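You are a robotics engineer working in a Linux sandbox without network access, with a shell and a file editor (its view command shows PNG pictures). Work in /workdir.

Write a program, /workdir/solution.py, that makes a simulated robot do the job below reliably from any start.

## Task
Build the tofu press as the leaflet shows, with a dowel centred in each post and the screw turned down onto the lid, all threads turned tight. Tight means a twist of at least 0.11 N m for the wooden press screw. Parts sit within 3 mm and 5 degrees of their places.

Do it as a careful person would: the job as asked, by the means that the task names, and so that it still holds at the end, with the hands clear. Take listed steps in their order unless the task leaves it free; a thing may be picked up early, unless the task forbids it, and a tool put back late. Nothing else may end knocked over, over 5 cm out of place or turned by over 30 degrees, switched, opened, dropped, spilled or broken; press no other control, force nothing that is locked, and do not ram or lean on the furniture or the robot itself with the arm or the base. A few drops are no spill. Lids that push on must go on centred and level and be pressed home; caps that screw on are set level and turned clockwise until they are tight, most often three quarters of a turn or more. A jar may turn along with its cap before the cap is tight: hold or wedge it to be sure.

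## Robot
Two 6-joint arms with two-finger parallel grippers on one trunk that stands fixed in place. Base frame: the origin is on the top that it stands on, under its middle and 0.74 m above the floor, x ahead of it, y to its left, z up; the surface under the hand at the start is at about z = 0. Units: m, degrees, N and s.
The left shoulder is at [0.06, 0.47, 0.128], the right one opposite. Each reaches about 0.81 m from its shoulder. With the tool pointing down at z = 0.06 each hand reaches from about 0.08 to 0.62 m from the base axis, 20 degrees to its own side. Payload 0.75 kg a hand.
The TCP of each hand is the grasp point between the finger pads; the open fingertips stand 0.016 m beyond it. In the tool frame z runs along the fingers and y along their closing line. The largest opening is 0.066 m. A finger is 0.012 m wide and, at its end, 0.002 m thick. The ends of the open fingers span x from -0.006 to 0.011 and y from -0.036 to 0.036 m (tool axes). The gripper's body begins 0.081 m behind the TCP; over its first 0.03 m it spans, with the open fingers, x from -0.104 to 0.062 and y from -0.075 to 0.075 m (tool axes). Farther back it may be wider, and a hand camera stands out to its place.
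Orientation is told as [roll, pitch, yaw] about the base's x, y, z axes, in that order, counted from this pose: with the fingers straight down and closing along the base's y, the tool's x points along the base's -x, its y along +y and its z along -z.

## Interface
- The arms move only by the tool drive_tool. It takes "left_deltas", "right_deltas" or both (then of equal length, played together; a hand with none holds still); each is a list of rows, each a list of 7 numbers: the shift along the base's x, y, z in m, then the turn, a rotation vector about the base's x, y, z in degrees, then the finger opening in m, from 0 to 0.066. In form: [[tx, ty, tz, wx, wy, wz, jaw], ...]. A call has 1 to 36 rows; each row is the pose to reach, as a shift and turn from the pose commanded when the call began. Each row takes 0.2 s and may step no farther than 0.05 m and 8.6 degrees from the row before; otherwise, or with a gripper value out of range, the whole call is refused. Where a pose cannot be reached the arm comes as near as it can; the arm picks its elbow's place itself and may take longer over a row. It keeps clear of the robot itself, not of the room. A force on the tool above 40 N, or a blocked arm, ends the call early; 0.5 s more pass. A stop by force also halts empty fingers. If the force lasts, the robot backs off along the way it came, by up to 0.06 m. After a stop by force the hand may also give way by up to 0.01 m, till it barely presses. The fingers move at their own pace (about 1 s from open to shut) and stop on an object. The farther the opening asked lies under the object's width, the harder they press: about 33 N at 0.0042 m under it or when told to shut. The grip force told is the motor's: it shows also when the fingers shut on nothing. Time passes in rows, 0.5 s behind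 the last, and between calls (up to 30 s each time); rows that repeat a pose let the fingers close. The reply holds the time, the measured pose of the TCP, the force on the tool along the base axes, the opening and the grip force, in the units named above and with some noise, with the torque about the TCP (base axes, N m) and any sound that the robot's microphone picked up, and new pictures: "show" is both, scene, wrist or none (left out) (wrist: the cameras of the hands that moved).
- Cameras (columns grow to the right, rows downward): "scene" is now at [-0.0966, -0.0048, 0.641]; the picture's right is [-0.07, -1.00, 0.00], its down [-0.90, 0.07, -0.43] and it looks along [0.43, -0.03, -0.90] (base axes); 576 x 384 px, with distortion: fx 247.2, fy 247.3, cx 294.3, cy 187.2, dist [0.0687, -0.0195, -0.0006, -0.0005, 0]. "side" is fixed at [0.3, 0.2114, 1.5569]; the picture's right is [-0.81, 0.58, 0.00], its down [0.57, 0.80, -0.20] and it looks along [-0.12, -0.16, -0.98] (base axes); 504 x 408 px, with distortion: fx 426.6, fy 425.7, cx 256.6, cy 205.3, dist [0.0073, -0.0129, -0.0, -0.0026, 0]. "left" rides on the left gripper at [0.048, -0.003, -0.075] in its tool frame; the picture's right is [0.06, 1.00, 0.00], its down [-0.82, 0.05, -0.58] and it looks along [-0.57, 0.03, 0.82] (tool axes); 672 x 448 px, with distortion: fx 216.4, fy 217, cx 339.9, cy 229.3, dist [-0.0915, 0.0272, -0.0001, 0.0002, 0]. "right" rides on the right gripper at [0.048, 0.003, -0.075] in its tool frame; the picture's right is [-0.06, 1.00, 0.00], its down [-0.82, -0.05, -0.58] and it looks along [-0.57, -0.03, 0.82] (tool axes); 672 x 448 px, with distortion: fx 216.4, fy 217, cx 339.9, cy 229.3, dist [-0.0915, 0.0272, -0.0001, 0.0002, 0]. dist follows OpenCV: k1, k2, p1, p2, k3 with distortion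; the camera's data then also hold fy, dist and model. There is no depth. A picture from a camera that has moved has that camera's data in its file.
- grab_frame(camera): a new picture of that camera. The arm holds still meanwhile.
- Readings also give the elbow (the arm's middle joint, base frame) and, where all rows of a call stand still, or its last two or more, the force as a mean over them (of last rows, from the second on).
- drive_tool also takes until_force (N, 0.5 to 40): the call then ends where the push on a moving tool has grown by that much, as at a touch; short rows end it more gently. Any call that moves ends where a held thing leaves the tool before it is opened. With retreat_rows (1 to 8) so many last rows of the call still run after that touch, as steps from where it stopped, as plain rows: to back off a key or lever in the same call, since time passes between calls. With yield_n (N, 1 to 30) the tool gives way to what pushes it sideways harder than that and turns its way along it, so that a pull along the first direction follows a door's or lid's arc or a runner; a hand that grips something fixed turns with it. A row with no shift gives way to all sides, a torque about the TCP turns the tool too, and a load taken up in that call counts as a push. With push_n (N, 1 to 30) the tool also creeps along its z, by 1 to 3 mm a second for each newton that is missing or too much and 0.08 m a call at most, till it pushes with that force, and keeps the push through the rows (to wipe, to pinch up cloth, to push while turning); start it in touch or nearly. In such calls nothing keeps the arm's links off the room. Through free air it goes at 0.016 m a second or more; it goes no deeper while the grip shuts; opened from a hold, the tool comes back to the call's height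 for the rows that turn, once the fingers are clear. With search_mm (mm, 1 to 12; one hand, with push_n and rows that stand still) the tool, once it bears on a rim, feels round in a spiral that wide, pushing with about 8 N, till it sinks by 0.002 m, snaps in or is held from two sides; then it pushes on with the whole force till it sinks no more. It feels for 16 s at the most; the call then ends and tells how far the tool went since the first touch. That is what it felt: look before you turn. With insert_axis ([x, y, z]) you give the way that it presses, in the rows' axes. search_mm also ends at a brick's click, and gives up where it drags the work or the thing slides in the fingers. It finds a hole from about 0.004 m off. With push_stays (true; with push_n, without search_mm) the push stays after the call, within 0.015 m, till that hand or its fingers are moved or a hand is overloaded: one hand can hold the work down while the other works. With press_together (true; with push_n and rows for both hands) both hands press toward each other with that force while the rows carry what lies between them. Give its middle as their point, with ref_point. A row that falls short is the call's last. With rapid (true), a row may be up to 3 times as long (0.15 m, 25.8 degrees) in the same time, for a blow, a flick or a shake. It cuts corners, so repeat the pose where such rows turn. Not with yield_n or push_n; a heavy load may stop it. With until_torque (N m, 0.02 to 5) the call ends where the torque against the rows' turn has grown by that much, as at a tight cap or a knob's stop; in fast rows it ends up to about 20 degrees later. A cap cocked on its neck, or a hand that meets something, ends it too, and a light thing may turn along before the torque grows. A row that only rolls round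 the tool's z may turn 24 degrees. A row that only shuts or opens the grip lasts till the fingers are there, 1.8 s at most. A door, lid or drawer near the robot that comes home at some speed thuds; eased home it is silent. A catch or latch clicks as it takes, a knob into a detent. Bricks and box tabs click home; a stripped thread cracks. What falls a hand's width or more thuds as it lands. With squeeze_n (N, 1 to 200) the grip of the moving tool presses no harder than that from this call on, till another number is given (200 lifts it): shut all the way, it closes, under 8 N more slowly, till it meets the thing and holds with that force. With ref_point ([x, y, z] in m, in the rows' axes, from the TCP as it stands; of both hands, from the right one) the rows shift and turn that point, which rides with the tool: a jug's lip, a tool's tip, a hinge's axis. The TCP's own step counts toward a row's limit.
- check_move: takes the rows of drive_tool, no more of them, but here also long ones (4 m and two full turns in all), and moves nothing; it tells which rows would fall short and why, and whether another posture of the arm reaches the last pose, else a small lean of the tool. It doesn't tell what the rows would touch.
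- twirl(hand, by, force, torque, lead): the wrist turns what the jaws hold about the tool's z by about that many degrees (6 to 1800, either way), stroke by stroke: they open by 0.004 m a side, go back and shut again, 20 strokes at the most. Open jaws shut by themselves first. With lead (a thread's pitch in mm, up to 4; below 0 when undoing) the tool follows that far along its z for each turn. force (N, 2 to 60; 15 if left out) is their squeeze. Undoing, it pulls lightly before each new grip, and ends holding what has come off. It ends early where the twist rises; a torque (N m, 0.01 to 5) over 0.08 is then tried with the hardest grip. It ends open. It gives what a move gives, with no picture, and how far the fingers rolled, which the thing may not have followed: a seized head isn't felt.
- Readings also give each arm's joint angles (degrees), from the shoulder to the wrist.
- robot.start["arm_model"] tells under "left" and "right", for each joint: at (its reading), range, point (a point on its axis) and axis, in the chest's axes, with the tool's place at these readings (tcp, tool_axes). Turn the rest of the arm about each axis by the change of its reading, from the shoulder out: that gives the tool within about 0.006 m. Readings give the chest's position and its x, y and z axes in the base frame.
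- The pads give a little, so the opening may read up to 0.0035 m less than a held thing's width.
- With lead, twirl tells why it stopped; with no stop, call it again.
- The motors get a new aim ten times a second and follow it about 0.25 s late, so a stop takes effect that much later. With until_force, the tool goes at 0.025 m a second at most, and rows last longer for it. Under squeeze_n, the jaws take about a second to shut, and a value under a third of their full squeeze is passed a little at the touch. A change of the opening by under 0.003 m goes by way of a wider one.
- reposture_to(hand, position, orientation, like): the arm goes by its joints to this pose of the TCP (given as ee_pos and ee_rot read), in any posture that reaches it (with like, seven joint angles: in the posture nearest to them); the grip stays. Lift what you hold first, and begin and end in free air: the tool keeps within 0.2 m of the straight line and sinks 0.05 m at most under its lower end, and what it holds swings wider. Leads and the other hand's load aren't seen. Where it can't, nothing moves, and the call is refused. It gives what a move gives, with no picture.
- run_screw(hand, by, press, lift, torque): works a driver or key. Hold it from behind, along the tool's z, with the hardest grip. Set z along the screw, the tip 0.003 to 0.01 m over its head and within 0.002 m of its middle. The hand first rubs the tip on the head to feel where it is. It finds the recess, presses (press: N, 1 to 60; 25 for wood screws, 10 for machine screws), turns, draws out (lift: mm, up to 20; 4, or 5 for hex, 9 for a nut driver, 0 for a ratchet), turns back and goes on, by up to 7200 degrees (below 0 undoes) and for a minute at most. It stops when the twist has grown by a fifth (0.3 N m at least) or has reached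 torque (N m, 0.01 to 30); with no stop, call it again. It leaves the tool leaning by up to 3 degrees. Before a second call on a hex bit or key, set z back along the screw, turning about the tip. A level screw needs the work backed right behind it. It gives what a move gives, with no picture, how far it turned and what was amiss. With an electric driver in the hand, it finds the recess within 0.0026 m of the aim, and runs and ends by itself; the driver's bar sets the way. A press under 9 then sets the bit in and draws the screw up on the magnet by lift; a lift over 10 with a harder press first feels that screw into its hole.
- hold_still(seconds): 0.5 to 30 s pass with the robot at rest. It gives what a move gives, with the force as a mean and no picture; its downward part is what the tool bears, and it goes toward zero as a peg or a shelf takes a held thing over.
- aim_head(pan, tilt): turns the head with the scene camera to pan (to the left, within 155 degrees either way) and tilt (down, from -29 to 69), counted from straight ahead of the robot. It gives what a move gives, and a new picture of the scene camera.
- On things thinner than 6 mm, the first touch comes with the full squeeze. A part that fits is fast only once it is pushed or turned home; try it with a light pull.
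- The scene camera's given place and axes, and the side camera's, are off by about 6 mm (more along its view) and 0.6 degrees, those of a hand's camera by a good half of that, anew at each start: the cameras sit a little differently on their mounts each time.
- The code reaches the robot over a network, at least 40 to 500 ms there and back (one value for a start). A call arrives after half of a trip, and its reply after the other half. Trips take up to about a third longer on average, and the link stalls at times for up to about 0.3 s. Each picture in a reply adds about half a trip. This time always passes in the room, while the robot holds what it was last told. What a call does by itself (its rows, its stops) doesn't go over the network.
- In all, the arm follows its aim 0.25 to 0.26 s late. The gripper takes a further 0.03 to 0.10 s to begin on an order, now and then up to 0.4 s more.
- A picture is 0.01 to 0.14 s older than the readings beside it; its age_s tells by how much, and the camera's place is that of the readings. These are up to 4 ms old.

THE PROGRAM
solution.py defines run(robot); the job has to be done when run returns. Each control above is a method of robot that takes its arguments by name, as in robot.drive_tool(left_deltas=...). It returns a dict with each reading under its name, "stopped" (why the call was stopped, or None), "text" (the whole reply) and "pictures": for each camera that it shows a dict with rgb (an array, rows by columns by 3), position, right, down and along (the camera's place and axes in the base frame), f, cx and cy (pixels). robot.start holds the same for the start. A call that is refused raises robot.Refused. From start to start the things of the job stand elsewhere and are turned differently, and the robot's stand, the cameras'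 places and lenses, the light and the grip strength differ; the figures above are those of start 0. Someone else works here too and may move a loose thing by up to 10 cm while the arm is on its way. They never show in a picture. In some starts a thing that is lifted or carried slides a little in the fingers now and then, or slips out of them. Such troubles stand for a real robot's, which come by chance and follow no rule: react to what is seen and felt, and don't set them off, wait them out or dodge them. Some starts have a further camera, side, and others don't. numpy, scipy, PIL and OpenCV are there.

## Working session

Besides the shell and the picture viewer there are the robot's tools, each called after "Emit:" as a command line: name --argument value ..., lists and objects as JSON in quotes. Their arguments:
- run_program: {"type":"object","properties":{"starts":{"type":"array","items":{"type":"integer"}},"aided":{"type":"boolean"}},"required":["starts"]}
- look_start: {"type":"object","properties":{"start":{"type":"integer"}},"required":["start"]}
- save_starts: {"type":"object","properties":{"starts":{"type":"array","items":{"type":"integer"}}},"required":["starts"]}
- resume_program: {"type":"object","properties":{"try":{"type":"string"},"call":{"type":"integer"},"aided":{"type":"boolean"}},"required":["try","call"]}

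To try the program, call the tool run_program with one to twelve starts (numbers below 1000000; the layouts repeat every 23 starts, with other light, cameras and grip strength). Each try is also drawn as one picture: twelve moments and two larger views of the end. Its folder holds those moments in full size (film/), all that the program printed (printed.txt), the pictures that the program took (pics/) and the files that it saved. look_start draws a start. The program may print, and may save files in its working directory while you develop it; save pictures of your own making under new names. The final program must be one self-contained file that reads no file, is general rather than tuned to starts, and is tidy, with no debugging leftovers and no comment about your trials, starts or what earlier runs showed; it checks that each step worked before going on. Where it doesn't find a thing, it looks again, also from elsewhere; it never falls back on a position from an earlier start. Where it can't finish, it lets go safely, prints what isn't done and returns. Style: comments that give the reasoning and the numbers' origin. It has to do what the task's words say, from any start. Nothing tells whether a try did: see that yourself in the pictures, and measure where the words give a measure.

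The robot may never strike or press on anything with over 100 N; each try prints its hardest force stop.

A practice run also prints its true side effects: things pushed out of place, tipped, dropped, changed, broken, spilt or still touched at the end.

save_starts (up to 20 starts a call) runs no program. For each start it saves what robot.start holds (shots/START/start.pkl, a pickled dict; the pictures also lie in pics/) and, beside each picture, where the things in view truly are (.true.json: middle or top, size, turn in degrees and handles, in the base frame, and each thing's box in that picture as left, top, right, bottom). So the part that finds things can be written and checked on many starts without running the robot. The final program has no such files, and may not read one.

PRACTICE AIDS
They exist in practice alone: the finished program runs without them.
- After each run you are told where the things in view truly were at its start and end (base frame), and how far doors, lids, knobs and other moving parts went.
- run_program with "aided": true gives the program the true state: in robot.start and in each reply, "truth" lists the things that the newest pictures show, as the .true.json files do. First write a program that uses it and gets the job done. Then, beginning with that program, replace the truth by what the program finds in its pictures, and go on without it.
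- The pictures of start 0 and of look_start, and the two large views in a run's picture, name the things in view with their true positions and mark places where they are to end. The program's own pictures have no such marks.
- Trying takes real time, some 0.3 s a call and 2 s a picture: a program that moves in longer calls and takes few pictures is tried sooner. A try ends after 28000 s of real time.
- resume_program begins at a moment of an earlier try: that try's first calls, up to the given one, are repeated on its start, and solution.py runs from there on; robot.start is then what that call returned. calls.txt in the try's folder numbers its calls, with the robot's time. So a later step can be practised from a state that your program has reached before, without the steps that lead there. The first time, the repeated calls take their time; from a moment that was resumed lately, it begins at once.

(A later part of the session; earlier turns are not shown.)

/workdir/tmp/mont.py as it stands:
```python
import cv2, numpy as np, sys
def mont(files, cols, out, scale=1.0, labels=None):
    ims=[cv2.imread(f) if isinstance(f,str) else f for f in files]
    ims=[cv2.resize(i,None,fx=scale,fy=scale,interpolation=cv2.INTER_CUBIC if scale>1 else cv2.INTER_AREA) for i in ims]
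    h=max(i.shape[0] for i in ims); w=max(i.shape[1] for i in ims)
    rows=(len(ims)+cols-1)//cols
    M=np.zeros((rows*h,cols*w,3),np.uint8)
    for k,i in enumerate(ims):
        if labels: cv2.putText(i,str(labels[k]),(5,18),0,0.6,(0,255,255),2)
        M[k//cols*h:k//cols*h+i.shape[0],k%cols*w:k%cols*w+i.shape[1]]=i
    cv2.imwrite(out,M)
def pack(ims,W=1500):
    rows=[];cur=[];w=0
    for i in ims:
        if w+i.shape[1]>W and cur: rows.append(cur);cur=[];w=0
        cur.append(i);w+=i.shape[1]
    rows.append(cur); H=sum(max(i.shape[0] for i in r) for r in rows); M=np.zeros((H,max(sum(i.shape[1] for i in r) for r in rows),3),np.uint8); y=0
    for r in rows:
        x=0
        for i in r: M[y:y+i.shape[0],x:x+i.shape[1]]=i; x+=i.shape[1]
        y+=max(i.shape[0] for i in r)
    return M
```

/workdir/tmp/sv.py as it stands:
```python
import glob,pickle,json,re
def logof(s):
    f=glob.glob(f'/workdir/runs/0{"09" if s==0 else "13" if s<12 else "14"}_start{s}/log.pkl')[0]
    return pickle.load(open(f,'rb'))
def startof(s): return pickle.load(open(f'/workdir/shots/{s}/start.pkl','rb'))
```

```bash
cd /workdir; cat dev/p5_see.py dev/p6_find.py
```

```text
# ---------------------------------------------------------------- the hands' cameras

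class HandView(View):
    """A picture from a hand, with the joint angles and the opening at which it was taken."""

    def __init__(self, arm, picture):
        super().__init__(picture)
        # Fits of the base from all sides show the lens to differ from its data sheet by this many pixels.
        self.centre += (-0.4, -2.0)
        self.focal -= (1.7, 1.2)
        self.arm, self.q, self.width = arm, arm.q.copy(), arm.width
        self.place()

    def place(self):
        self.T = self.arm.tool_at(self.q) @ self.arm.mount
        mask = np.zeros(self.hidden.shape, np.uint8)
        for k, hull in itertools.product((-1, 1), FINGER_HULLS):
            corners = (np.array(hull) * 1e-3 + [0, self.width / 2, 0]) * [1, k, 1]
            a, b = np.triu_indices(len(corners), 1)
            points = (corners[a] + np.linspace(0, 1, 12)[:, None, None] * (corners[b] - corners[a])).reshape(-1, 3)
            pixels = self.project(apply(self.T @ inv(self.arm.mount), points))[0]
            cv2.fillConvexPoly(mask, cv2.convexHull(np.clip(pixels, -3000, 3000).astype(np.int32)), 1)
        mask[-8:] = 1
        self.hidden = cv2.dilate(mask, np.ones((7, 7))) > 0


class Link:
    """Ties a hand's camera to where its arm's model puts it. What the model leaves out is about 1 mm and 0.2 degrees."""

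    def __init__(self, view, slack=1.0):
        self.body, self.weight = view, np.diag(1 / (slack * spread(1.2, 0.22)) ** 2)

    def miss(self):
        view, arm = self.body, self.body.arm
        joints = arm.true_joints(view.q) + np.vstack([np.zeros(6), 1e-5 * np.eye(6)])
        poses = forward(arm.shoulder, joints)[0] @ arm.mount
        slope = np.array([gap(T, poses[0]) for T in poses[1:]]).T / 1e-5
        return gap(view.T, poses[0]), [(view, np.eye(6)), (arm.offsets, -slope), (arm.sag, -slope * moments(view.q))]


def find_mount(arm, views):
    """Where the camera sits on its hand, from the fingers' edges in its pictures. Returns how well they fit."""
    bare = []
    for view in views:
        bare.append(copy.copy(view))
        bare[-1].T, bare[-1].hidden = np.eye(4), np.zeros_like(view.hidden)
    shape, told, best = fingers_shape(views[0].width), inv(arm.mount), (0, None)
    # The mount is told to within about 3 mm, which is some 10 px at the fingers, so the fit starts from all sides.
    for shift in sorted(itertools.product((0, -0.004, 0.004), repeat=3), key=norm):
        fingers = Body(shifted(told, shift), shape)
        fit = Fit(bare, [fingers], [Tie(fingers, None, told, spread(3, 0.3))], reaches=(24, 12, 6, 3, 2))
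        best = max(best, (fit.support(fingers)[0], fingers.T), key=lambda pair: pair[0])
        if best[0] > 0.94:
            break
    if best[0] > 0.6:
        arm.mount = inv(best[1])
    return best[0]


def chroma(rgb):
    """Two numbers for the hue that don't depend on the brightness: log(red / green) and log(green / blue)."""
    logs = np.log(cv2.GaussianBlur(rgb.astype(np.float32), (0, 0), 0.8) + 4)
    return logs[..., :2] - logs[..., 1:], logs.max(2)


def table_colour(views):
    """The bare table's hue: blue boards lie to one side of it and wood to the other, so it is the median."""
    spots = np.mgrid[0.1:0.46:0.01, -0.5:0.5:0.01, 0:1].reshape(3, -1).T
    hues = []
    for view in views:
        pixels, seen = view.project(spots)
        hue, light = (view.at(layer, pixels) for layer in chroma(view.rgb))
        seen &= ~view.at(view.hidden, pixels)
        hues.append(hue[seen & (light > np.percentile(light[seen], 90) - 0.7)] if seen.any() else hue[:0])
    return np.median(np.vstack(hues), axis=0)


def base_in_view(view, shape):
    """The base's pose as this one camera sees it before its arm is calibrated, or None."""
    cell, grid = 0.005, np.mgrid[-0.1:0.7:0.005, -0.4:0.4:0.005, 0.04:0.041].reshape(3, -1).T
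    pixels, seen = view.project(grid)
    seen &= ~view.at(view.hidden, pixels)
    hue = view.at(chroma(view.rgb)[0], pixels) - view.arm.white
    wood = (np.where((hue[:, 0] > 0.08) & (hue.sum(1) > 0.2), 1, -1) * seen).reshape(160, 160).astype(np.float32)
    u, v = np.mgrid[-35:36, -35:36] * cell
    guesses = []
    for yaw in np.arange(0, 180, 6) * DEG:
        c, s = math.cos(yaw), math.sin(yaw)
        beyond = np.maximum(np.abs(c * u + s * v) - 0.13, np.abs(c * v - s * u) - 0.085)
        score = cv2.filter2D(wood, -1, ((beyond < 0) * 2.0 - (beyond < 0.025)).astype(np.float32),
                             borderType=cv2.BORDER_CONSTANT)
        guesses.append((score.max(), pose(grid[score.argmax()] - 0.02 * Z, yaw * Z)))
    for _, guess in sorted(guesses, key=lambda pair: -pair[0])[:3]:
        for reaches in ((16, 8, 4, 2), (8, 4, 2)):
            base = Body(guess, shape)
            support, count = Fit([view], [base], [Tie(base, None, guess, spread(20, 4))], reaches=reaches).support(base)
            if support > 0.78 and count > 150:
                return base.T
    return None


def resting(body, height):
    """The belief that a part stands upright with its middle at this height."""
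    return Tie(body, None, pose([*body.T[:2, 3], height], yaw_of(body.T) * Z), spread((30, 30, 0.3), (0.05, 0.05, 10)))


def calibrate(arms, views, base):
    """Finds the base, and each arm's joint offsets and sag, which make all cameras agree on its place.

    Returns the pictures that show the base well; with fewer than two from an arm, that arm is not calibrated.
    """
    sights = []
    for arm in arms:
        tries = ((base_in_view(view, base.shape), view) for view in views if view.arm is arm)
        sights += itertools.islice((sight for sight in tries if sight[0] is not None), 4)
    if not sights:
        return []
    middle = np.median([T[:3, 3] for T, _ in sights], axis=0)
    base.T = pose([*middle[:2], 0.02], yaw_of(sights[0][0]) * Z)
    good = []
    for T, view in sights:
        T = T @ pose(rot=Z * math.pi * (T[:3, 0] @ base.T[:3, 0] < 0))
        # No camera is more than 8 degrees from its reading; more would be a wrong fit.
        if norm(gap(T, base.T)[3:]) < 14 * DEG and norm(gap(T, base.T)[:3]) < 0.08:
            view.T = base.T @ inv(T) @ view.T
            good.append(view)
    settings = [numbers for arm in arms for numbers in (arm.offsets, arm.sag)]
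    Fit(good, [base], settings + [Link(view) for view in good] + [resting(base, 0.02)], reaches=(3, 2))
    for view in views:
        view.place()
    fit = Fit(views, [base], settings + [Link(view) for view in views] + [resting(base, 0.02)], reaches=(6, 3, 2))
    return [view for view in views if fit.support(base, view)[0] > 0.7 and fit.support(base, view)[1] > 100]


# ---------------------------------------------------------------- finding things

# Where each material lies in the plane of hues, counted from the table's: shade and blur draw it out to a line.
HUES = {PALE: [(0.09, 0.07), (0.24, 0.35)], YELLOW: [(0.07, 0.17), (0.2, 0.52)],
        RED: [(0.12, -0.16), (0.35, 0.03), (0.5, 0.2)], BROWN: [(0.05, -0.11), (0.25, 0.06), (0.32, 0.35)],
        BLUE: [(-0.26, -0.29), (-0.14, -0.2)], TABLE: [(-0.005, -0.02), (0.03, 0.08)],
        PAPER: [(-0.025, -0.08), (-0.04, -0.14)]}


def hue_table():
    hues = np.mgrid[-1:1:0.01, -1:1:0.01].transpose(1, 2, 0) + 0.005
    lines = [np.vstack([np.linspace(a, b, 20) for a, b in zip(line, line[1:])]) for line in HUES.values()]
    # The materials differ less in the first number than in the second.
    distances = [cKDTree(line * (1.6, 1)).query(hues * (1.6, 1))[0] for line in lines]
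    return np.array(list(HUES), np.uint8)[np.argmin(distances, 0)]


MATERIALS = hue_table()


def materials(view):
    """Each pixel's material. What is dark and not wood is the robot or deep shade, and tells nothing."""
    if not hasattr(view, "materials"):
        hue, light = chroma(view.rgb)
        index = np.clip((hue - view.arm.white + 1) * 100, 0, 199).astype(int)
        view.materials = MATERIALS[index[..., 0], index[..., 1]]
        dark = light < np.percentile(light[~view.hidden], 90) - 1.0
        view.materials[view.hidden | dark & (view.materials > BLUE)] = UNKNOWN
    return view.materials


def behind_sheet(leaflet, eye, points):
    """Which points the leaflet's sheet hides from the eye."""
    to_sheet = inv(leaflet.T @ pose(0.0065 * Z, -60 * DEG * Y))
    eye, points = apply(to_sheet, eye), apply(to_sheet, points)
    meet = eye + (points - eye) * (eye[2] / (eye[2] - points[:, 2:] + 1e-9))
    return (eye[2] * points[:, 2] < 0) & (np.abs(meet[:, 0] - 0.145) < 0.156) & (np.abs(meet[:, 1]) < 0.215)


def votes(views, points, give_up=np.inf, leaflet=None):
    """For each point, how much of the evidence is for each material; near cameras count for more.

    A point with more than `give_up` of evidence against wood isn't looked at any further.
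    """
    tally = np.zeros((len(points), UNKNOWN + 1), np.float32)
    index = np.arange(len(points))
    for view in views:
        pixels, seen = view.project(points[index])
        if leaflet:
            seen &= ~behind_sheet(leaflet, view.T[:3, 3], points[index])
        weight = np.minimum(1, 0.35 ** 2 / ((points[index[seen]] - view.T[:3, 3]) ** 2).sum(1)) ** 1.5
        tally[index[seen], view.at(materials(view), pixels[seen])] += weight
        index = index[tally[index, BLUE:UNKNOWN].sum(1) < give_up]
    return tally[:, :UNKNOWN]


def best_rectangle(evidence, grid, halves, yaws, rim=0.02):
    """Where on a map a rectangle has the most evidence inside it and the least on a rim around it."""
    cell = grid[1, 0, 0] - grid[0, 0, 0]
    reach = math.ceil((math.hypot(*halves) + rim) / cell)
    u, v = np.mgrid[-reach:reach + 1, -reach:reach + 1] * cell

    def match(yaw):
        c, s = math.cos(yaw), math.sin(yaw)
        beyond = np.maximum(np.abs(c * u + s * v) - halves[0], np.abs(c * v - s * u) - halves[1])
        kernel = (2 * np.clip(0.5 - beyond / cell, 0, 1) - (beyond < rim)).astype(np.float32)
        score = cv2.filter2D(evidence.astype(np.float32), -1, kernel, borderType=cv2.BORDER_CONSTANT) / np.abs(kernel).sum()
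        return score.max(), yaw, score.argmax()

    rough = max(map(match, yaws))[1]
    score, yaw, index = max(map(match, rough + np.arange(-4, 5) * DEG))
    return score, pose(grid.reshape(-1, 3)[index], yaw * Z)


def table_grid(x, y, z, cell):
    return np.mgrid[x[0]:x[1]:cell, y[0]:y[1]:cell, z:z + 1e-6][..., 0].transpose(1, 2, 0)


def find_boards(views):
    """The two blue boards (300 x 260 mm, top at 10 mm), as poses of their middles."""
    grid = table_grid((0, 0.7), (-0.66, 0.66), 0.01, 0.004)
    tally = votes(views, grid.reshape(-1, 3))
    evidence = ((tally[:, BLUE] - tally[:, TABLE]) / (tally[:, BLUE] + tally[:, TABLE] + 0.3)).reshape(grid.shape[:2])
    boards = []
    for _ in range(2):
        score, T = best_rectangle(evidence, grid, (0.15, 0.13), np.arange(0, 180, 8) * DEG)
        if score > 0.4:
            boards.append(T)
            evidence[(np.abs(apply(inv(T), grid)[..., :2]) < (0.16, 0.14)).all(-1)] = -1
    return boards


def find_leaflet(views):
    """The leaflet, or None where it isn't seen."""
    grid = table_grid((0.3, 0.8), (-0.5, 0.5), 0, 0.004)
    tally = votes(views, grid.reshape(-1, 3))
    # Shaded paper can have the table's hue, but bare table never has a fifth of its votes for paper.
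    paper, total = tally[:, PAPER], tally[:, BLUE:].sum(1)
    evidence = np.clip((paper - 0.15 * total) / (0.15 * total + 0.05), -1, 1).reshape(grid.shape[:2])
    # Whatever lies behind the leaflet looks like paper too, so only a 100 mm strip along its front is matched.
    evidence[np.cumsum(evidence > 0.3, axis=0) * 0.004 > 0.1] = 0
    score, T = best_rectangle(evidence, grid, (0.05, 0.21), np.arange(-40, 41, 8) * DEG)
    if score < 0.25:
        return None
    fits = []
    for aside in (0, -0.015, 0.015, -0.03, 0.03):
        sheet = Body(T @ pose([-0.05, aside, 0]), leaflet_shape())
        fit = Fit(views, [sheet], [Tie(sheet, None, sheet.T, spread((15, 15, 1), (0.1, 0.1, 2)))], reaches=(12, 6, 3))
        fits.append((fit.weakest(sheet), sheet))
    return max(fits, key=lambda pair: pair[0])[1]


def depth_in(shape, points):
    """How far points in a part's frame lie outside its boxes; below zero they are inside."""
    beyond = np.abs(points[..., None, :] - shape.centres) - shape.halves
    return np.linalg.norm(np.maximum(beyond, 0), axis=-1) + np.minimum(beyond.max(-1), 0)


class Hull:
    """The space that looks like wood from every camera, by colour: roughly the parts, and a bit more."""

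    CELL = 0.005

    def __init__(self, views, low, high, taken, leaflet):
        self.low = np.array(low)
        layers = []
        for z in np.arange(low[2], high[2], self.CELL):
            grid = table_grid((low[0], high[0]), (low[1], high[1]), z, self.CELL)
            tally = votes(views, grid.reshape(-1, 3), 1.2, leaflet)
            total = tally.sum(1, keepdims=True)
            wood = tally[:, :BLUE].sum(1, keepdims=True) / (total + 0.08)
            layer = np.clip((wood - 0.55) / 0.3, 0, 1) * np.minimum(tally[:, :BLUE] / (0.5 * total + 1e-6), 1)
            layers.append(layer.reshape(*grid.shape[:2], BLUE))
        self.field, self.views = np.stack(layers, 2), views
        self.cells = tuple(np.argwhere(self.field.max(-1) > 0).T)
        self.points, self.wood = self.low + np.transpose(self.cells) * self.CELL, self.field[self.cells]
        self.fresh = np.array([view.sees(self.points, None, ()) for view in views])
        self.seen = self.fresh.sum(0)
        for body in taken:
            self.clear(body)

    def clear(self, body):
        """Takes away a known body, and most of the space that looks like wood only because the body is behind it."""
        self.wood[depth_in(body.shape, apply(inv(body.T), self.points)).min(-1) < 0.005] = 0
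        for view, fresh in zip(self.views, self.fresh):
            index, eye = np.flatnonzero(fresh & self.wood.any(1)), view.T[:3, 3]
            fresh[index] = ~blocked(eye, eye + 3 * (self.points[index] - eye), body, 0.003)
        self.field[self.cells] = self.wood * np.clip(self.fresh.sum(0) / (0.35 * self.seen + 1e-6), 0.1, 1)[:, None]

    def guesses(self, shape, count):
        """Poses that put the part's inside on its own colours and its surroundings on none, best first."""
        chance = np.random.default_rng(0)
        size = shape.size
        cloud = chance.uniform(-size - 0.012, size + 0.012, (20000, 3))
        depth = depth_in(shape, cloud)
        inner = np.flatnonzero(depth.min(1) < 0)[:70]
        outer = np.flatnonzero((depth.min(1) > 0.006) & (depth.min(1) < 0.012))[:90]
        points, colours = cloud[np.r_[inner, outer]], shape.colours[depth[np.r_[inner, outer]].argmin(1)]
        weights = np.r_[np.full(len(inner), 1 / len(inner)), np.full(len(outer), -0.6 / len(outer))].astype(np.float32)
        soft = ndimage.gaussian_filter(self.field, (0.5, 0.5, 0.5, 0))
        strides = np.array(soft.strides[:3]) // soft.itemsize

        def score(places, rots):
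            """Several places on the grid with one turn, or as many places as turns."""
            cells = (places - self.low) / self.CELL
            whole = np.rint(cells).astype(int)
            rest = (cells - whole)[..., None, :] if rots.ndim == 3 else 0
            steps = np.rint(points @ np.swapaxes(rots, -1, -2) / self.CELL + rest).astype(int) @ strides + colours
            reach = (np.abs(rots[..., 2, :]) * size).sum(-1)
            sunk = np.minimum(places[..., 2] - reach + 0.004, 0)
            return soft.take((whole @ strides)[..., None] + steps, mode="clip") @ weights + 20 * sunk

        index = np.argwhere(ndimage.maximum_filter(self.field[..., np.unique(shape.colours)].max(-1), 2) > 0.5)
        places = self.low + self.CELL * index[(index % 2 == 0).all(1)]
        if not len(places):
            return []
        seeds = []
        for tip in shape.stances:
            rots = [turn(yaw * Z) @ turn(tip) for yaw in np.arange(0, 180, 12) * DEG]
            scores = np.array([score(places, rot) for rot in rots])
            for _ in range(count):
                r, p = np.unravel_index(scores.argmax(), scores.shape)
                seeds.append(pose(places[p], rots[r]))
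                scores[:, np.linalg.norm(places - places[p], axis=1) < 0.04] = -1
        found = []
        for T in seeds:
            for scale in (1.5, 1.2, 1, 0.7, 0.7, 0.5, 0.3):
                twists = chance.normal(size=(150, 6)) * spread(5, 6) * scale
                scores = score(T[:3, 3] + twists[:, :3], Rotation.from_rotvec(twists[:, 3:]).as_matrix() @ T[:3, :3])
                T = nudged(T, twists[np.argsort(-scores)[:12]].mean(0))
            found.append((scores.max(), T))
        # Upright is by far the likeliest stance, so its guesses are always kept.
        rest = sorted(found[count:], key=lambda pair: -pair[0])[:2 * count]
        return [T for value, T in found[:count] + rest if value > 0.1]


def colour_match(view, body, others):
    """Of a grid of points inside the part that the camera should see: how many show its colour, and how many there are."""
    shape = body.shape
    points = (shape.centres[:, None] + shape.halves[:, None] * np.mgrid[-0.7:0.8:0.7, -0.7:0.8:0.7, -0.7:0.8:0.7].reshape(3, -1).T)
    points = apply(body.T, points.reshape(-1, 3))
    seen = view.sees(points, None, others)
    shown = view.at(materials(view), view.project(points[seen])[0])
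    return np.isin(shown, shape.colours).sum(), (shown != UNKNOWN).sum()


def best_views(views, place, count):
    """The nearest pictures that show a place."""
    clear = [view for view in views if view.sees(place[None], None, ())[0]]
    return sorted(clear, key=lambda view: norm(view.T[:3, 3] - place))[:count]


class Sighting:
    """A part fitted from a guess: its pose, how well edges and colours agree (0 to 1), and how much edge it explains."""

    def __init__(self, views, shape, guess, others, deviations=spread(10, 8), reaches=(8, 4, 2)):
        body = Body(guess, shape)
        near = [other for other in others if norm(other.T[:3, 3] - guess[:3, 3]) < 0.3]
        fit = Fit(views, [body], [Tie(body, None, guess, deviations)], near, reaches)
        support, count = fit.support(body)
        right, seen = np.sum([colour_match(view, body, near) for view in views] + [(0, 1)], axis=0)
        self.T, self.views = body.T, views
        self.quality = (support + fit.weakest(body)) / 2 * count / (count + 10) * min(1, right / seen / 0.85)
        if apply(body.T, shape.points)[:, 2].min() < -0.006:
            self.quality = 0
        self.merit = (self.quality - 0.45) * count if self.quality > 0.45 else self.quality - 0.45


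def improve(best, shape, others):
    """Tries a fit's look-alikes: the part turned over, slid along its length or rolled about it."""
    chance, length = np.random.default_rng(0), np.eye(3)[shape.size.argmax()]
    turns = [math.pi * X, math.pi * Y] + [math.pi / 2 * Z] * int(shape.size[2] > 0.6 * shape.size.max())
    for _ in range(5):
        # A turned part keeps its bulk in place, which isn't the middle of its box.
        starts = [best.T @ pose(shape.bulk, rot) @ pose(-shape.bulk) for rot in turns]
        if best.quality < 0.75:
            starts += [best.T @ pose(k * 0.012 * length) for k in (-2, -1, 1, 2)]
            starts += [best.T @ pose(rot=k * 25 * DEG * length) for k in (-1, 1)]
            starts += [nudged(best.T, chance.normal(size=6) * spread(6, 8)) for _ in range(3)]
        rival = max((Sighting(best.views, shape, T, others) for T in starts), key=lambda sighting: sighting.merit)
        if rival.merit < best.merit + 0.05 * abs(best.merit):
            break
        best = rival
    return best


def best_sighting(views, shape, guesses, others):
    """The best fit that the guesses lead to, or None."""
    first = [Sighting(best_views(views, T[:3, 3], 6), shape, T, others) for T in guesses]
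    found = []
    for sighting in sorted(first, key=lambda sighting: -sighting.quality)[:6]:
        found.append(improve(sighting, shape, others))
        if found[-1].quality > 0.62:
            break
    return max(found, key=lambda sighting: sighting.quality, default=None)
```

```bash
cd /workdir; cat dev/p7_plan.py; cat dev/k1.py dev/x6.py
```

```text
# ---------------------------------------------------------------- planning

# Balls that cover the gripper in the tool's frame (x, y, z, radius in mm): the rail, the bracket opposite the camera,
# the camera and the motors. They follow the spans that are given for it and its looks in the pictures.
HAND = np.array([(0, 52, -94, 24), (0, -52, -94, 24), (0, 22, -94, 28), (0, -22, -94, 28), (-48, 0, -106, 24),
                 (-82, 0, -104, 25), (48, 0, -78, 15), (38, 0, -102, 24), (0, 0, -135, 38), (0, 0, -180, 38)]) * 1e-3
FINGER_BALLS = np.array([(3.5, 1.5, 11.5, 4.5), (3, 3.5, 3, 6.5), (2, 6, -9, 10), (0, 11, -27, 15), (-3, 13, -52, 21),
                         (5, 28, -52, 16)]) * 1e-3
TIPS = np.array([0.0035, 0, 0.015])
BACK_OFF = 0.06


def balls(arm, q, opening):
    """The balls' middles and radii for postures; the fingers' come first."""
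    T, elbow, wrist = forward(arm.shoulder, arm.true_joints(q))
    own = np.vstack([(FINGER_BALLS + [0, opening / 2, 0, 0]) * [1, k, 1, 1] for k in (-1, 1)] + [HAND])
    links = [wrist + f * (elbow - wrist) for f in np.linspace(0, 1, 7)] + [elbow + f * (arm.shoulder - elbow) for f in (0.2, 0.4)]
    middles = np.concatenate([own[:, :3] @ np.swapaxes(T[:, :3, :3], 1, 2) + T[:, None, :3, 3], np.stack(links, 1)], 1)
    return middles, np.r_[own[:, 3], [0.036] * 6, 0.048, 0.04, 0.04]


def distance(points, radii, bodies, most=0.04):
    """For each row of balls, the least distance to the bodies, up to `most`."""
    least = np.full(points.shape[:-1], most)
    for body in bodies:
        local, shape = apply(inv(body.T), points), body.shape
        reach = np.broadcast_to(radii + shape.ROUND, least.shape)
        near = (np.maximum(local - shape.high, shape.low - local).max(-1) < most + reach)
        if near.any():
            least[near] = np.minimum(least[near], depth_in(shape, local[near]).min(-1) - reach[near])
    return least.min(-1)


def carried(shape, poses):
    return shape.skin @ np.swapaxes(poses[:, :3, :3], 1, 2) + poses[:, None, :3, 3]


class Grasp:
    """A way to hold a part: the tool's pose in the part's frame. Only a firm grasp will do for fitting the part."""

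    def __init__(self, tips, closing, way, width, cost, firm, room):
        rot = np.c_[np.cross(closing, way), closing, way]
        self.T, self.width, self.cost, self.firm = pose(tips - rot @ TIPS, rot), width, cost, firm
        self.opening = min(width + 2 * room, OPEN)


def grasps(shape, closing, width, spots, tilts, firm=True, cost=0.0, room=9):
    """Grasps from above with the fingertips at the spots (mm), leaning by the tilts about the closing line."""
    found = []
    for (rank, spot), tilt, sign in itertools.product(enumerate(spots), tilts, (1, -1)):
        grasp = Grasp(np.array(spot) * 1e-3, sign * closing, turn(closing * tilt * DEG) @ -Z, width * 1e-3,
                      cost + 0.15 * rank + firm * abs(tilt) / 100, firm, room * 1e-3)
        if distance(apply(grasp.T, HAND[:, :3]), HAND[:, 3], [Body(np.eye(4), shape)]) > 0.005:
            found.append(grasp)
    return found


class Part(Body):
    """A part of the press. `seat` is its pose in the base's frame once it is fitted, `grip` in the tool's while held."""

    def __init__(self, name, shape, ways):
        super().__init__(None, shape)
        self.name, self.grasps, self.seat, self.grip = name, ways, None, None


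def make_parts():
    """The base and the other parts, each kind under its name."""
    leans, around = (0, -15, 15, -30, 30, -45, 45), range(-135, 136, 15)
    base, long, short, lid = base_shape(), long_shape(), short_shape(), lid_shape()
    post, beam, dowel, screw = post_shape(), beam_shape(), dowel_shape(), screw_shape()
    # The base is dragged by the strip between a groove and its side.
    strip = [(x, y, 16.5) for x in (0, -30, 30, -60, 60) for y in (-67.9, 67.9)]
    # Flat faces touch the pads only at the tips, so those go low on a side, near the edge that has to find its groove.
    low = [(0, 0, -3), (20, 0, -3), (-20, 0, -3)]
    # A post would swivel about the closing line when its foot is pushed in, unless that line runs along the push.
    kinds = {"long side": (long, 2, grasps(long, Y, 10, low, leans[:5])),
             "short side": (short, 2, grasps(short, Y, 10, low, leans[:5])),
             "lid": (lid, 1, grasps(lid, X, 39.4, [(0, 0, 15)], leans) + grasps(lid, Y, 34.6, [(0, 0, 15)], leans)
                     + grasps(lid, X, 39.4, [(0, 0, 22)], around, False) + grasps(lid, Y, 34.6, [(0, 0, 22)], around, False)),
             "post": (post, 2, grasps(post, X, 26, [(0, 0, 42), (0, 0, 15)], leans + (-60, 60))
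                      + grasps(post, X, 26, [(0, 0, 15), (0, 0, -25)], around, False)
                      + grasps(post, Y, 40, [(0, 0, 15), (0, 0, -10), (0, 0, -38)], around, False)),
             "beam": (beam, 1, grasps(beam, Y, 44, [(0, 0, -7)], leans)),
             "dowel": (dowel, 2, grasps(dowel, X, 11, [(0, y, -4) for y in (-8, 8)], leans, room=6)),
             "screw": (screw, 1, sum((grasps(screw, turn(k * 60 * DEG * Z) @ Y, 38.8, [(0, 0, 21)], leans[:3])
                                      + grasps(screw, turn(k * 60 * DEG * Z) @ Y, 38.8, [(0, 0, 27)], around, False)
                                      for k in range(3)), []))}
    parts = {name: [Part(name, shape, ways) for _ in range(count)] for name, (shape, count, ways) in kinds.items()}
    return Part("base", base, grasps(base, Y, 34.3, strip, leans[:5], room=3.5)), parts


class Planner:
    """Knows where everything is, and finds ways for the arms between it all."""

    def __init__(self, robot):
        self.arms = [Arm(robot, "left"), Arm(robot, "right")]
        self.base, self.kinds = make_parts()
        self.parts = sum(self.kinds.values(), [])
        self.fixtures, self.boards, self.leaflet = [Body(np.eye(4), room_shape())], [], None
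        self.kept_free = []
        self.chance = np.random.default_rng(0)

    def solids(self, *without):
        return [body for body in self.fixtures + [self.base] + self.parts
                if body.T is not None and body not in without and not any(arm.held is body for arm in self.arms)]

    def loose(self):
        return [part for part in self.parts if part.seat is None]

    def clearance(self, arm, q, opening, without=(), load=False):
        """For each posture, how far the arm, and its load if asked, is from the table, the things and the other arm."""
        middles, radii = balls(arm, q, opening)
        solids, other = self.solids(*without), self.arms[arm is self.arms[0]]
        # The table counts for less, since its height is known better than anything else.
        least = np.minimum(distance(middles, radii, solids), (middles[..., 2] - radii).min(1) + 0.003)
        theirs, their_radii = balls(other, other.q[None], other.jaw)
        points = [(middles, radii)]
        if load:
            skin = carried(arm.held.shape, arm.tool_at(q) @ arm.held.grip)
            least = np.minimum.reduce([least, distance(skin, 0.0, solids), skin[..., 2].min(1)])
            points.append((skin[:, ::5], 0.01))
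        for spots, sizes in points:
            apart = np.linalg.norm(spots[:, :, None] - theirs[0], axis=-1) - their_radii
            least = np.minimum(least, (apart.min(2) - sizes).min(1) - 0.01)
        return least

    def route(self, arm, goal, margin=0.02):
        """Postures to swing through to the goal, straight if possible, else by way of one or two higher ones."""
        def room(*corners):
            legs = [np.linspace(a, b, 2 + int(np.abs(b - a).max() / (2.5 * DEG))) for a, b in zip(corners, corners[1:])]
            q = np.vstack(legs)
            # Close to either end, the way needn't be wider than that end is.
            places = arm.tool_at(q)[:, :3, 3]
            wanted = np.minimum.reduce([np.full(len(q), margin)] + [
                at - 0.002 + 0.2 * np.linalg.norm(places - place, axis=1) for at, place in zip(ends, ends_at)])
            return all((self.clearance(arm, q[k::4], arm.jaw, load=load) >= wanted[k::4]).all() for k in range(min(4, len(q))))

        load = arm.held is not None
        ends = self.clearance(arm, np.array([arm.q, goal]), arm.jaw, load=load)
        ends_at = arm.tool_at(np.array([arm.q, goal]))[:, :3, 3]
        if room(arm.q, goal):
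            return [goal]
        ways = []
        for k in range(400):
            fractions = np.sort(self.chance.uniform(-0.1, 1.1, 1 + k % 2).clip(0, 1))
            corners = arm.q + fractions[:, None] * (goal - arm.q) + self.chance.normal(size=(len(fractions), 6)) * k / 15 * DEG
            # Leaning the upper arm back and opening the elbow raises the hand.
            corners += self.chance.uniform(0.1, 1) * np.array([0, -20, -12, 0, 25, 0]) * DEG * (0.5 + k / 200)
            corners = np.clip(corners, LOWEST, HIGHEST)
            ways.append((np.abs(np.diff(np.vstack([arm.q, corners, goal]), axis=0))[:, :5].sum(), list(corners) + [goal]))
        for _, corners in sorted(ways, key=lambda way: way[0]):
            if room(arm.q, *corners):
                return corners
        raise Trouble(f"the {arm.name} arm has no free way")

    def rate(self, arm, ways, poses, part, back=BACK_OFF):
        """How well each grasp suits a part that passes through the poses, the hand coming or going at the last one.

        The rating is from 0 to 2, for room in the joints and around the hand, or -inf where it can't be done.
        """
        tools = np.array([[T @ way.T for T in poses] + [poses[-1] @ way.T @ pose(-f * back * Z) for f in (0.5, 1)]
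                          for way in ways])
        q = arm.joints_for(tools)
        slack = np.where(np.abs(q - q[:, :1]).max((1, 2)) < 70 * DEG, leeway(q).min(1), -1)
        rating = np.full(len(ways), -np.inf)
        for opening in {way.opening for way in ways}:
            index = np.flatnonzero((slack > 1 * DEG) & [way.opening == opening for way in ways])
            if len(index):
                room = self.clearance(arm, q[index].reshape(-1, 6), opening, [part]).reshape(len(index), -1).min(1)
                merit = np.sqrt(np.minimum(slack[index] / (20 * DEG), 1)) + np.sqrt(np.clip(room / 0.015, 0, 1))
                rating[index] = np.where(room > 0.001, merit, -np.inf)
        return rating

    def lift_for(self, part, T):
        """The way a part comes free from where it lies: straight up, or aslant from under something."""
        solids, skin = self.solids(part), carried(part.shape, T[None])
        at_rest = distance(skin, 0.0, solids)[0]
        lifts = [0.04 * Z] + [0.05 * turn(a * Z) @ unit([1, 0, rise]) for rise in (1, 0.4) for a in np.arange(8) * math.pi / 4]
        rooms = [distance(skin + np.linspace(0.1, 1, 6)[:, None, None] * lift, 0.0, solids) for lift in lifts]
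        merits = [(room.min() > min(at_rest, 0.003) - 0.002) * min(room[-1], 0.012) + 0.002 * (k == 0) for k, room in enumerate(rooms)]
        return lifts[int(np.argmax(merits))]

    def rate_resting(self, arm, ways, part, T, lift=0.04 * Z):
        return self.rate(arm, ways, [shifted(T, lift), T], part)

    def direct(self, parts, paths):
        """The best (rating, part, arm, grasp, path) that takes one of the parts to the end of one of the paths."""
        best = (-np.inf,)
        for part, arm in itertools.product(parts, self.arms):
            ways = [way for way in part.grasps if way.firm]
            here = self.rate_resting(arm, ways, part, part.T, self.lift_for(part, part.T)) - [way.cost for way in ways]
            for path in paths if here.max() > -np.inf else ():
                rating = here + 1.5 * self.rate(arm, ways, path, part)
                best = max(best, (rating.max(), part, arm, ways[rating.argmax()], path), key=lambda plan: plan[0])
        return best if best[0] > -np.inf else None

    def free_spots(self, part, stance):
        """Poses in which the part would rest clear of everything, on the table or wholly on a board, in random order."""
        solids, foot = self.solids(part, *self.boards) + self.kept_free, -apply(pose(rot=stance), part.shape.skin)[:, 2].min()
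        for x, y, yaw in self.chance.uniform((0.08, -0.55, -math.pi), (0.6, 0.55, math.pi), (1500, 3)):
            T = pose([x, y, foot], turn(yaw * Z) @ stance)
            skin = carried(part.shape, T[None])
            if distance(skin, 0.0, solids)[0] < 0.035:
                continue
            if distance(skin, 0.0, self.boards)[0] > 0.012:
                yield T
            for board in self.boards:
                if (np.abs(apply(inv(board.T), skin[0])[:, :2]) < (0.143, 0.123)).all():
                    if distance(skin + 0.0101 * Z, 0.0, [board])[0] >= 0 and distance(skin + 0.021 * Z, 0.0, [board])[0] > 0.01:
                        yield shifted(T, 0.01 * Z)

    def stopover(self, part, paths):
        """The best (rating, part, arm, grasp, path) that sets the part down where it can be taken on from.

        Where none is found, it is set down as it lies, somewhere with more room around it.
        """
        lift = self.lift_for(part, part.T)
        here = {arm: self.rate_resting(arm, part.grasps, part, part.T, lift) - [way.cost for way in part.grasps] for arm in self.arms}
        firm = [way for way in part.grasps if way.firm]
        there = {arm: np.max([self.rate(arm, firm, path, part) for path in paths], 0) - [way.cost for way in firm]
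                 for arm in self.arms}
        up = np.eye(3)[np.abs(part.T[2, :3]).argmax()]
        up = up * np.sign(part.T[2, :3] @ up)
        lying = turn(unit(np.cross(up, Z)) * math.pi / 2) if abs(up[2]) < 1 else turn(X * math.pi * (up[2] < 0))
        for stance, onward in ((np.eye(3), True), (lying, False)):
            plans = []
            for T in itertools.islice(self.free_spots(part, stance), 250):
                for arm in self.arms:
                    index = np.flatnonzero(here[arm] > -np.inf)
                    if not len(index):
                        continue
                    rating = here[arm][index] + self.rate_resting(arm, [part.grasps[k] for k in index], part, T)
                    if rating.max() == -np.inf:
                        continue
                    if onward:
                        then = max((there[other] + self.rate_resting(other, firm, part, T)).max() for other in self.arms)
                    else:
                        then = np.isfinite(self.rate_resting(arm, part.grasps, part, T)).sum() / 10
                    rating += then - 2 * norm(T[:3, 3] - part.T[:3, 3])
                    if then > -np.inf:
                        plans.append((rating.max(), part, arm, part.grasps[index[rating.argmax()]], [shifted(T, 0.04 * Z), T]))
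                if len(plans) >= 25:
                    break
            if plans:
                return max(plans, key=lambda plan: plan[0])
        return None

    def choose_site(self):
        """Where to build. Only near (0.25, 0) do both arms reach all of the press, the right one with its fingers
        upright as the screw needs; lengthwise along x, the posts' ways in lie between the boards."""
        lanes = block_shape(((-130, 130), (-85, 85), (5, 30)), ((-168, 168), (-24, 24), (5, 160)))
        sites = sorted(itertools.product(np.arange(0.23, 0.3, 0.005), np.arange(-0.06, 0.08, 0.005), np.arange(-20, 21, 4) * DEG),
                       key=lambda site: norm(np.subtract(site, (0.25, -0.005, 0)) * (1, 1, 0.08)))
        for x, y, yaw in sites:
            if distance(carried(lanes, pose([x, y, 0], yaw * Z)[None]), 0.0, self.fixtures)[0] > 0.008:
                return pose([x, y, 0.02], yaw * Z)
        raise Trouble("there is no room to build in")

    def base_ways(self, site):
        """Poses along which the base could slide to the site past the fixed things, shortest way first."""
        start = np.r_[self.base.T[:2, 3], yaw_of(self.base.T)]
        turn_by = (yaw_of(site) - start[2] + math.pi / 2) % math.pi - math.pi / 2
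        ways = []
        for by, k in itertools.product((turn_by, turn_by - math.copysign(math.pi, turn_by)), range(40)):
            end = np.r_[site[:2, 3], start[2] + by]
            via = start + (end - start) * self.chance.uniform(0, 1, 3) + self.chance.normal(size=3) * (0.02, 0.02, 0)
            corners = [start, via if k else (start + end) / 2, end]
            lengths = [norm((b - a) * (1, 1, 0.15)) for a, b in zip(corners, corners[1:])]
            steps = np.vstack([np.linspace(a, b, 2 + int(n / 0.01))[1:] for a, b, n in zip(corners, corners[1:], lengths)])
            ways.append((sum(lengths), np.array([pose([x, y, 0.02], yaw * Z) for x, y, yaw in np.vstack([start, steps])])))
        for _, poses in sorted(ways, key=lambda way: way[0]):
            if not self.in_the_way(poses, self.fixtures, 0.008):
                yield poses

    def in_the_way(self, poses, bodies, margin):
        """The bodies that the sliding base would come near, or nearer than it is."""
        skin = carried(self.base.shape, poses)
        skin = skin[:, (np.abs(self.base.shape.skin[:, :2]) > (0.12, 0.075)).any(1)]
        rooms = [(body, distance(skin, 0.0, [body])) for body in bodies]
        return [body for body, room in rooms if room.min() < min(margin, room[0] - 0.001)]

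    def drag_plan(self, poses):
        """The (arm, grasp, poses) that take the base farthest along a way in one hold."""
        best = (0,)
        for arm, way in itertools.product(self.arms, self.base.grasps):
            start = self.rate_resting(arm, [way], self.base, poses[0], 0 * Z)[0]
            if start == -np.inf:
                continue
            q = arm.joints_for(poses @ way.T)
            good = (leeway(q) > 3 * DEG) & (self.clearance(arm, q, way.opening, [self.base]) > 0.008)
            good[1:] &= np.abs(np.diff(q, axis=0)).max(1) < 20 * DEG
            count = int(np.argmin(np.r_[good, False]))
            if count > 1:
                end = self.rate_resting(arm, [way], self.base, poses[count - 1], 0 * Z)[0]
                best = max(best, (10 * count / len(poses) + start + end - way.cost, arm, way, poses[:count]), key=lambda plan: plan[0])
        return best[1:] or None
import pickle
LOG=[]
def send(arm,qcs,**kw):
    path=[arm.command]
    for qc in qcs:
        a=path[-1]; g=gap(forward(arm.shoulder,qc)[0],forward(arm.shoulder,a)[0]); n=max(1,math.ceil(max(norm(g[:3])/0.045,norm(g[3:])/(7.5*DEG))))
        path+=[a+(qc-a)*k/n for k in range(1,n+1)]
    path=path[1:]
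    while path:
        part,path=path[:20],path[20:]; T0=forward(arm.shoulder,arm.command)[0]
        rows=[[float(x) for x in (*(gap(T,T0)/[1,1,1,DEG,DEG,DEG]),arm.jaw)] for T in forward(arm.shoulder,np.array(part))[0]]
        o=arm.robot.drive_tool(**{arm.name+'_deltas':rows},**({} if path else kw)); arm.read(o); arm.command=part[-1]
        if o['stopped'] or 'out of reach' in o['text']: print(o['text'][-300:]); arm.command=arm.q.copy(); break
    return o
def aim(eye,target,heading,mount):
    v=unit(np.array(target)-eye); h=np.array([math.cos(heading*DEG),math.sin(heading*DEG),0]); x=-unit(h-v*(h@v)); R=np.c_[x,np.cross(v,x),v]@turn(Y*8*DEG)
    return pose(np.array(eye)-R@mount[:3,3],R)
def jmove(arm,q,**kw):
    n=max(2,math.ceil(np.abs(q-arm.q).max()/(5*DEG))); P=arm.q+(q-arm.q)*(np.arange(1,n+1)/n)[:,None]; C=arm.commands(P); b=arm.q
    o=send(arm,list(C)+[C[-1]],**kw); return o
def sync(arm):
    T=forward(arm.shoulder,arm.q)[0]; e=Rotation.from_matrix(T[:3,:3]@DOWN).as_euler('xyz',degrees=True)
    o=arm.robot.reposture_to(hand=arm.name,position=[float(x) for x in T[:3,3]],orientation=[float(x) for x in e]); arm.command=arm.q.copy(); arm.read(o); return o
SURVEY=[((0.30,0.16,0.38),(0.30,0.02),-90),((0.42,0.20,0.36),(0.30,0.06),-150),((0.30,0.36,0.36),(0.30,0.08),-90),((0.17,0.18,0.36),(0.30,0.05),0),((0.20,0.25,0.38),(0.15,0.22),0),
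((0.20,0.36,0.38),(0.20,0.27),-90),((0.27,0.38,0.40),(0.32,0.33),0),((0.38,0.30,0.38),(0.52,0.32),0),((0.44,0.44,0.34),(0.44,0.36),-90),((0.30,0.50,0.38),(0.32,0.46),-90)]
def survey_pose(arm,k):
    e,t,h=SURVEY[k]; s=arm.side
    return aim(np.array([e[0],e[1]*s,e[2]]),[t[0],t[1]*s,0.03],h*s,arm.mount)
def home(arm): return arm.joints_for(pose([0.33,0.44*arm.side,0.32],DOWN))
PIXEL_ORIGIN=0
np.set_printoptions(precision=2,suppress=True,linewidth=200)
def run(robot):
    arms=[Arm(robot,'left'),Arm(robot,'right')]
    for a in arms:
        q0=a.q.copy(); o=sync(a); print(a.name,'sync',(a.q-q0)/DEG,o['time_s']); jmove(a,home(a))
    for a in arms:
        for k in range(len(SURVEY)):
            q=a.joints_for(survey_pose(a,k)); o=jmove(a,q,show='wrist'); o.pop('truth',None); LOG.append(dict(h=a.name,q=a.q,w=a.width,pic=o['pictures'][a.name],t=o['time_s']))
        jmove(a,home(a))
    for c in robot.start['pictures']:
        if c in('scene','side'): LOG.append(dict(h=c,pic=robot.grab_frame(camera=c)['pictures'][c]))
    pickle.dump(LOG,open('log.pkl','wb'))
    rng=np.random.default_rng(0); F=[]
    for a in arms:
      for T0 in (pose([0.24,0.0,0.21],turn(-a.side*X*20*DEG)@DOWN),):
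        jmove(a,a.joints_for(T0))
        for k in range(4):
            T=nudged(T0,rng.normal(size=6)*spread(3,0.7)); q=a.joints_for(T)
            for it in range(5):
                e=q-a.q; C=a.commands(np.where(np.abs(e)>0.06*DEG,q,a.q)[None],0.75); o=send(a,[C[0]]); F.append((a.name,k,it,a.q-q,gap(a.tool,T)))
        for k in range(2):
            T=a.tool
            for d in (-0.015,0.015):
                T1=shifted(a.tool,Z*d); P=a.joints_for(np.array([shifted(a.tool,Z*d*j/3) for j in (1,2,3)])); send(a,a.commands(P,1.0)); F.append((a.name,k,10+(d>0),a.q-P[-1],gap(a.tool,T1)))
        jmove(a,home(a))
    pickle.dump(F,open('fine.pkl','wb'))
```

```bash
cd /workdir; cat tmp/lib.py tmp/w9.py tmp/x1.py; cat tmp/o1.txt; ls tmp
```

```text
import sys,pickle,glob,json,time,os
sys.path.insert(0,'/workdir/tmp')
from mont import *
from sv import *
for f in os.environ.get('PARTS','p1_geom p2_parts p3_fit p4_arm p5_see p6_find p7_plan p8_job').split():
    if os.path.exists(f'/workdir/dev/{f}.py'): exec(compile(open(f'/workdir/dev/{f}.py').read(),f,'exec'))
np.set_printoptions(precision=2,suppress=True,linewidth=200)
class Fake:
    def __init__(s,start): s.start=start
def draw(v,bodies,scale=2,crop=None,others=(),gain=None,mask=False):
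    im=v.rgb[...,::-1]; im=cv2.convertScaleAbs(im,alpha=gain or 230/np.percentile(im,99))
    if mask: im[v.hidden,2]=np.minimum(im[v.hidden,2].astype(int)+70,255)
    im=cv2.resize(im,None,fx=scale,fy=scale,interpolation=cv2.INTER_CUBIC); allp=[]
    for b in bodies:
        e=Edges(v,b,list(bodies)+list(others),2)
        if not len(e.index): continue
        w=e.match(0.9)[1]/e.share; allp.append(e.pixels)
        for p,k in zip(e.pixels,w): cv2.circle(im,tuple(int(x) for x in ((p+0.5)*scale-0.5)*16),14,(0,255,0) if k>0.4 else (255,0,255),-1,cv2.LINE_AA,4)
    if crop and allp:
        P=np.vstack(allp); lo=np.maximum(P.min(0)-crop,0)*scale; hi=(P.max(0)+crop)*scale
        im=im[int(lo[1]):int(hi[1]),int(lo[0]):int(hi[0])]
    return im
def truthof(s):
    out=[]
    for f in glob.glob(f'/workdir/shots/{s}/pics/*.true.json'):
        for t in json.load(open(f))['things']:
            if not any(t['name']==o['name'] and t['centre']==o['centre'] for o in out): out.append(t)
    return out
def load(s,cal=True):
    L=logof(s); rob=Fake(startof(s)); arms={n:Arm(rob,n) for n in('left','right')}; V=[]; C=pickle.load(open('/workdir/tmp/cal.pkl','rb'))[s]
    for n,a in arms.items(): a.mount,a.white,a.offsets.values,a.sag.values=C['arms'][n]
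    for l in L:
        if l['h'] in arms:
            a=arms[l['h']]; a.q=l['q']; a.width=l['w']; V.append(HandView(a,l['pic'])); V[-1].T=C['T'][len(V)-1]
    return arms,V,C['base']
SHAPES={'tofu press base':base_shape,'long mould side':long_shape,'short mould side':short_shape,'mould lid':lid_shape,'press post':post_shape,'press beam':beam_shape,'beam dowel':dowel_shape,'wooden press screw':screw_shape}
def gauge(s,baseT):
    tr=[t for t in truthof(s) if 'base' in t['name']][0]
    return pose(baseT[:3,3]-tr['centre'])
exec(open('/workdir/tmp/lib.py').read())
SH={k:f() for k,f in SHAPES.items()}
N={'press beam':1,'mould lid':1,'long mould side':2,'short mould side':2,'press post':2,'wooden press screw':1,'beam dowel':2}
for s in map(int,sys.argv[1:]):
    arms,V,bT=load(s); t=time.time(); G=gauge(s,bT); TR=truthof(s)
    B=find_boards(V); LB=find_leaflet(V); Lf=LB.T; o=[]
    for T in B:
        tr=min([x for x in TR if 'board' in x['name']],key=lambda x:norm(x['centre']-T[:3,3])); o+=[(((inv(G)@T)[:2,3]-tr['centre'][:2])*1e3).round(),round((yaw_of(T)/DEG-tr['yaw']+90)%180-90)]
    tr=[x for x in TR if 'leaflet' in x['name']]
    if tr and Lf is not None: o+=['leaf',(((inv(G)@Lf@pose(X*.097))[:2,3]-tr[0]['centre'][:2])*1e3).round(),round(yaw_of(Lf)/DEG-tr[0]['yaw']-90)]
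    print(s,*o[4:],'NOLEAF'*(Lf is None),end=' ')
    known=[Body(bT,SH['tofu press base'])]
    known.append(LB)
    ar=Shape(); ar.prism(rectangle(1,1),'z',0,1); ar.box((-200,70),(-70,70),(0,300),PAPER); ar.finish()
    H=Hull(V,(0,-0.64,0.002),(0.72,0.64,0.2),known+[Body(pose([.06,k*.47,0]),ar) for k in(-1,1)],LB); print(round(time.time()-t,1),end='')
    for name,n in N.items():
      for i in range(n):
        sh=SH[name]; S=best_sighting(V,sh,H.guesses(sh,3),known)
        if S is None: print(' MISSING',name,end=''); continue
        sc,T=S.quality,S.T
        tr=min([x for x in TR if x['name']==name],key=lambda x:norm(x['centre']-(inv(G)@T)[:3,3])); e=norm(tr['centre']-(inv(G)@T)[:3,3])*1e3; tilt=math.acos(np.clip(T[2,2],-1,1))/DEG
        if 'dowel' in name: tilt=abs(math.asin(T[2,1]))/DEG+10
        dy=(yaw_of(T)/DEG-tr['yaw']+90)%180-90 if name not in('beam dowel','wooden press screw') else 0
        bad=e>18 or abs(tilt-tr['tilt'])>4 or (abs(dy)>4 and tr['tilt']<20)
        print('',name.split()[0 if 'side' in name else -1]*(i==0),f"{sc:.2f}"+(f" BAD[e{e:.0f} tilt {tilt:.0f}/{tr['tilt']} dy {dy:.0f}]" if bad else ''),end='')
        known.append(Body(T,sh)); H.clear(known[-1])
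    print('  ',round(time.time()-t,1),flush=True); pickle.dump(dict(parts=[([k for k in SH if SH[k] is b.shape][0],b.T) for b in known if b is not known[1]],boards=B,leaf=Lf),open(f'tmp/det{s}.pkl','wb'))
exec(open('/workdir/tmp/lib.py').read())
NM={'long mould side':'long side','short mould side':'short side','mould lid':'lid','press post':'post','press beam':'beam','beam dowel':'dowel','wooden press screw':'screw'}
def world(s):
    P=Planner(Fake(startof(s))); C=pickle.load(open('/workdir/tmp/cal.pkl','rb'))[s]; D=pickle.load(open(f'/workdir/tmp/det{s}.pkl','rb'))
    for a in P.arms: a.mount,a.white,a.offsets.values,a.sag.values=C['arms'][a.name]; a.q=a.joints_for(pose([0.33,0.44*a.side,0.32],DOWN))
    P.base.T=C['base']
    for n,T in D['parts'][1:]:
        if 'dowel' in n: y=T[:3,1]; x=unit(np.cross(y,Z)); T=pose(T[:3,3],np.c_[x,y,np.cross(x,y)])
        next(p for p in P.kinds[NM[n]] if p.T is None).T=T
    for T in D['boards']:
        if T[1,0]>0: T=T@pose(rot=Z*math.pi)
        P.boards.append(Body(T,rack_board_shape() if T[1,3]>0 else cradle_board_shape()))
    P.leaflet=Body(D['leaf'],leaflet_shape()); P.fixtures+=P.boards+[P.leaflet]
    return P
if __name__=='__main__':
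  for s in map(int,sys.argv[1:]):
    t=time.time(); P=world(s); t1=time.time(); S=P.choose_site(); print(s,'site',S[:2,3]*1e3,round(yaw_of(S)/DEG),'from',(P.base.T[:2,3]*1e3).round(),round(yaw_of(P.base.T)/DEG),end=' ')
    ways=list(itertools.islice(P.base_ways(S),8))
    if not ways: print('NO WAY'); continue
    bl=[P.in_the_way(w,P.loose(),0.012) for w in ways]; k=int(np.argmin([len(b) for b in bl])); w=ways[k]; print(len(ways),k,[b.name for b in bl[k]],end=' ')
    for b in bl[k]: b.T=None
    for i in range(4):
        d=P.drag_plan(w)
        if d is None: print('NO DRAG',end=''); break
        print(d[0].name,len(d[2]),'/',len(w),round(d[1].cost,2),end='; '); w=w[len(d[2])-1:]; P.base.T=w[0]
        if len(w)==1: break
    print(round(t1-t,1),round(time.time()-t1,1))
0 leaf [ 1. -0.] 0  20.5 beam 0.77 lid 0.86 long 0.82  0.76 short 0.77  0.75 post 0.80  0.83 screw 0.84 dowel 0.87  0.85   41.3
1 leaf [ 1. -1.] 0  16.2 beam 0.78 BAD[e9 tilt 179/0 dy -0] lid 0.88 long 0.81  0.81 short 0.85  0.79 post 0.82  0.83 screw 0.91 dowel 0.87  0.86   35.7
2 leaf [1. 1.] 0  14.6 beam 0.78 lid 0.88 long 0.79  0.75 short 0.80  0.78 post 0.85  0.83 screw 0.85 dowel 0.91  0.90   38.3
3 leaf [ 1. -0.] 0  17.2 beam 0.73 lid 0.89 long 0.82  0.80 short 0.75  0.73 post 0.75  0.86 screw 0.87 dowel 0.87  0.87   51.3
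4 leaf [ 1. -0.] 0  15.2 beam 0.80 lid 0.90 long 0.82  0.80 short 0.85  0.79 post 0.81  0.82 screw 0.81 dowel 0.89  0.87   36.5
5 leaf [1. 0.] 0  18.6 beam 0.84 lid 0.83 long 0.80  0.79 short 0.79  0.80 post 0.83  0.82 screw 0.85 dowel 0.91  0.90   40.1
6 leaf [ 1. -0.] 0  15.7 beam 0.72 lid 0.84 long 0.84  0.75 short 0.72  0.63 post 0.84  0.85 screw 0.89 dowel 0.90  0.85   44.5
7 leaf [1. 3.] 1  19.1 beam 0.76 lid 0.85 long 0.77  0.78 short 0.86  0.83 post 0.80  0.85 screw 0.89 dowel 0.90  0.87   46.8
8 leaf [ 0. -2.] 0  15.6 beam 0.81 lid 0.86 long 0.77  0.74 short 0.76  0.81 post 0.78  0.83 screw 0.85 dowel 0.90  0.89   43.0
a.png
b.png
cal.pkl
cal0.pkl
cal1.pkl
cal2.pkl
cal3.pkl
cam.py
det0.pkl
det1.pkl
det10.pkl
det11.pkl
det12.pkl
det13.pkl
det14.pkl
det15.pkl
det16.pkl
det17.pkl
det18.pkl
det19.pkl
det2.pkl
det20.pkl
det21.pkl
det22.pkl
det3.pkl
det4.pkl
det5.pkl
det6.pkl
det7.pkl
det8.pkl
det9.pkl
dv.py
hues.pkl
lib.py
mont.py
o1.txt
o2.txt
sv.py
t1.py
t2.py
t3.py
t4.py
t5.py
t6.py
t7.py
t8.py
u1.py
u10.py
u2.py
u3.py
u4.py
u5.py
u6.py
u7.py
u8.py
u9.py
v1.py
v2.py
v3.py
w1.py
w10.py
w11.py
w12.py
w13.py
w14.py
w2.py
w3.py
w4.py
w5.py
w6.py
w7.py
w8.py
w9.py
x1.py
```

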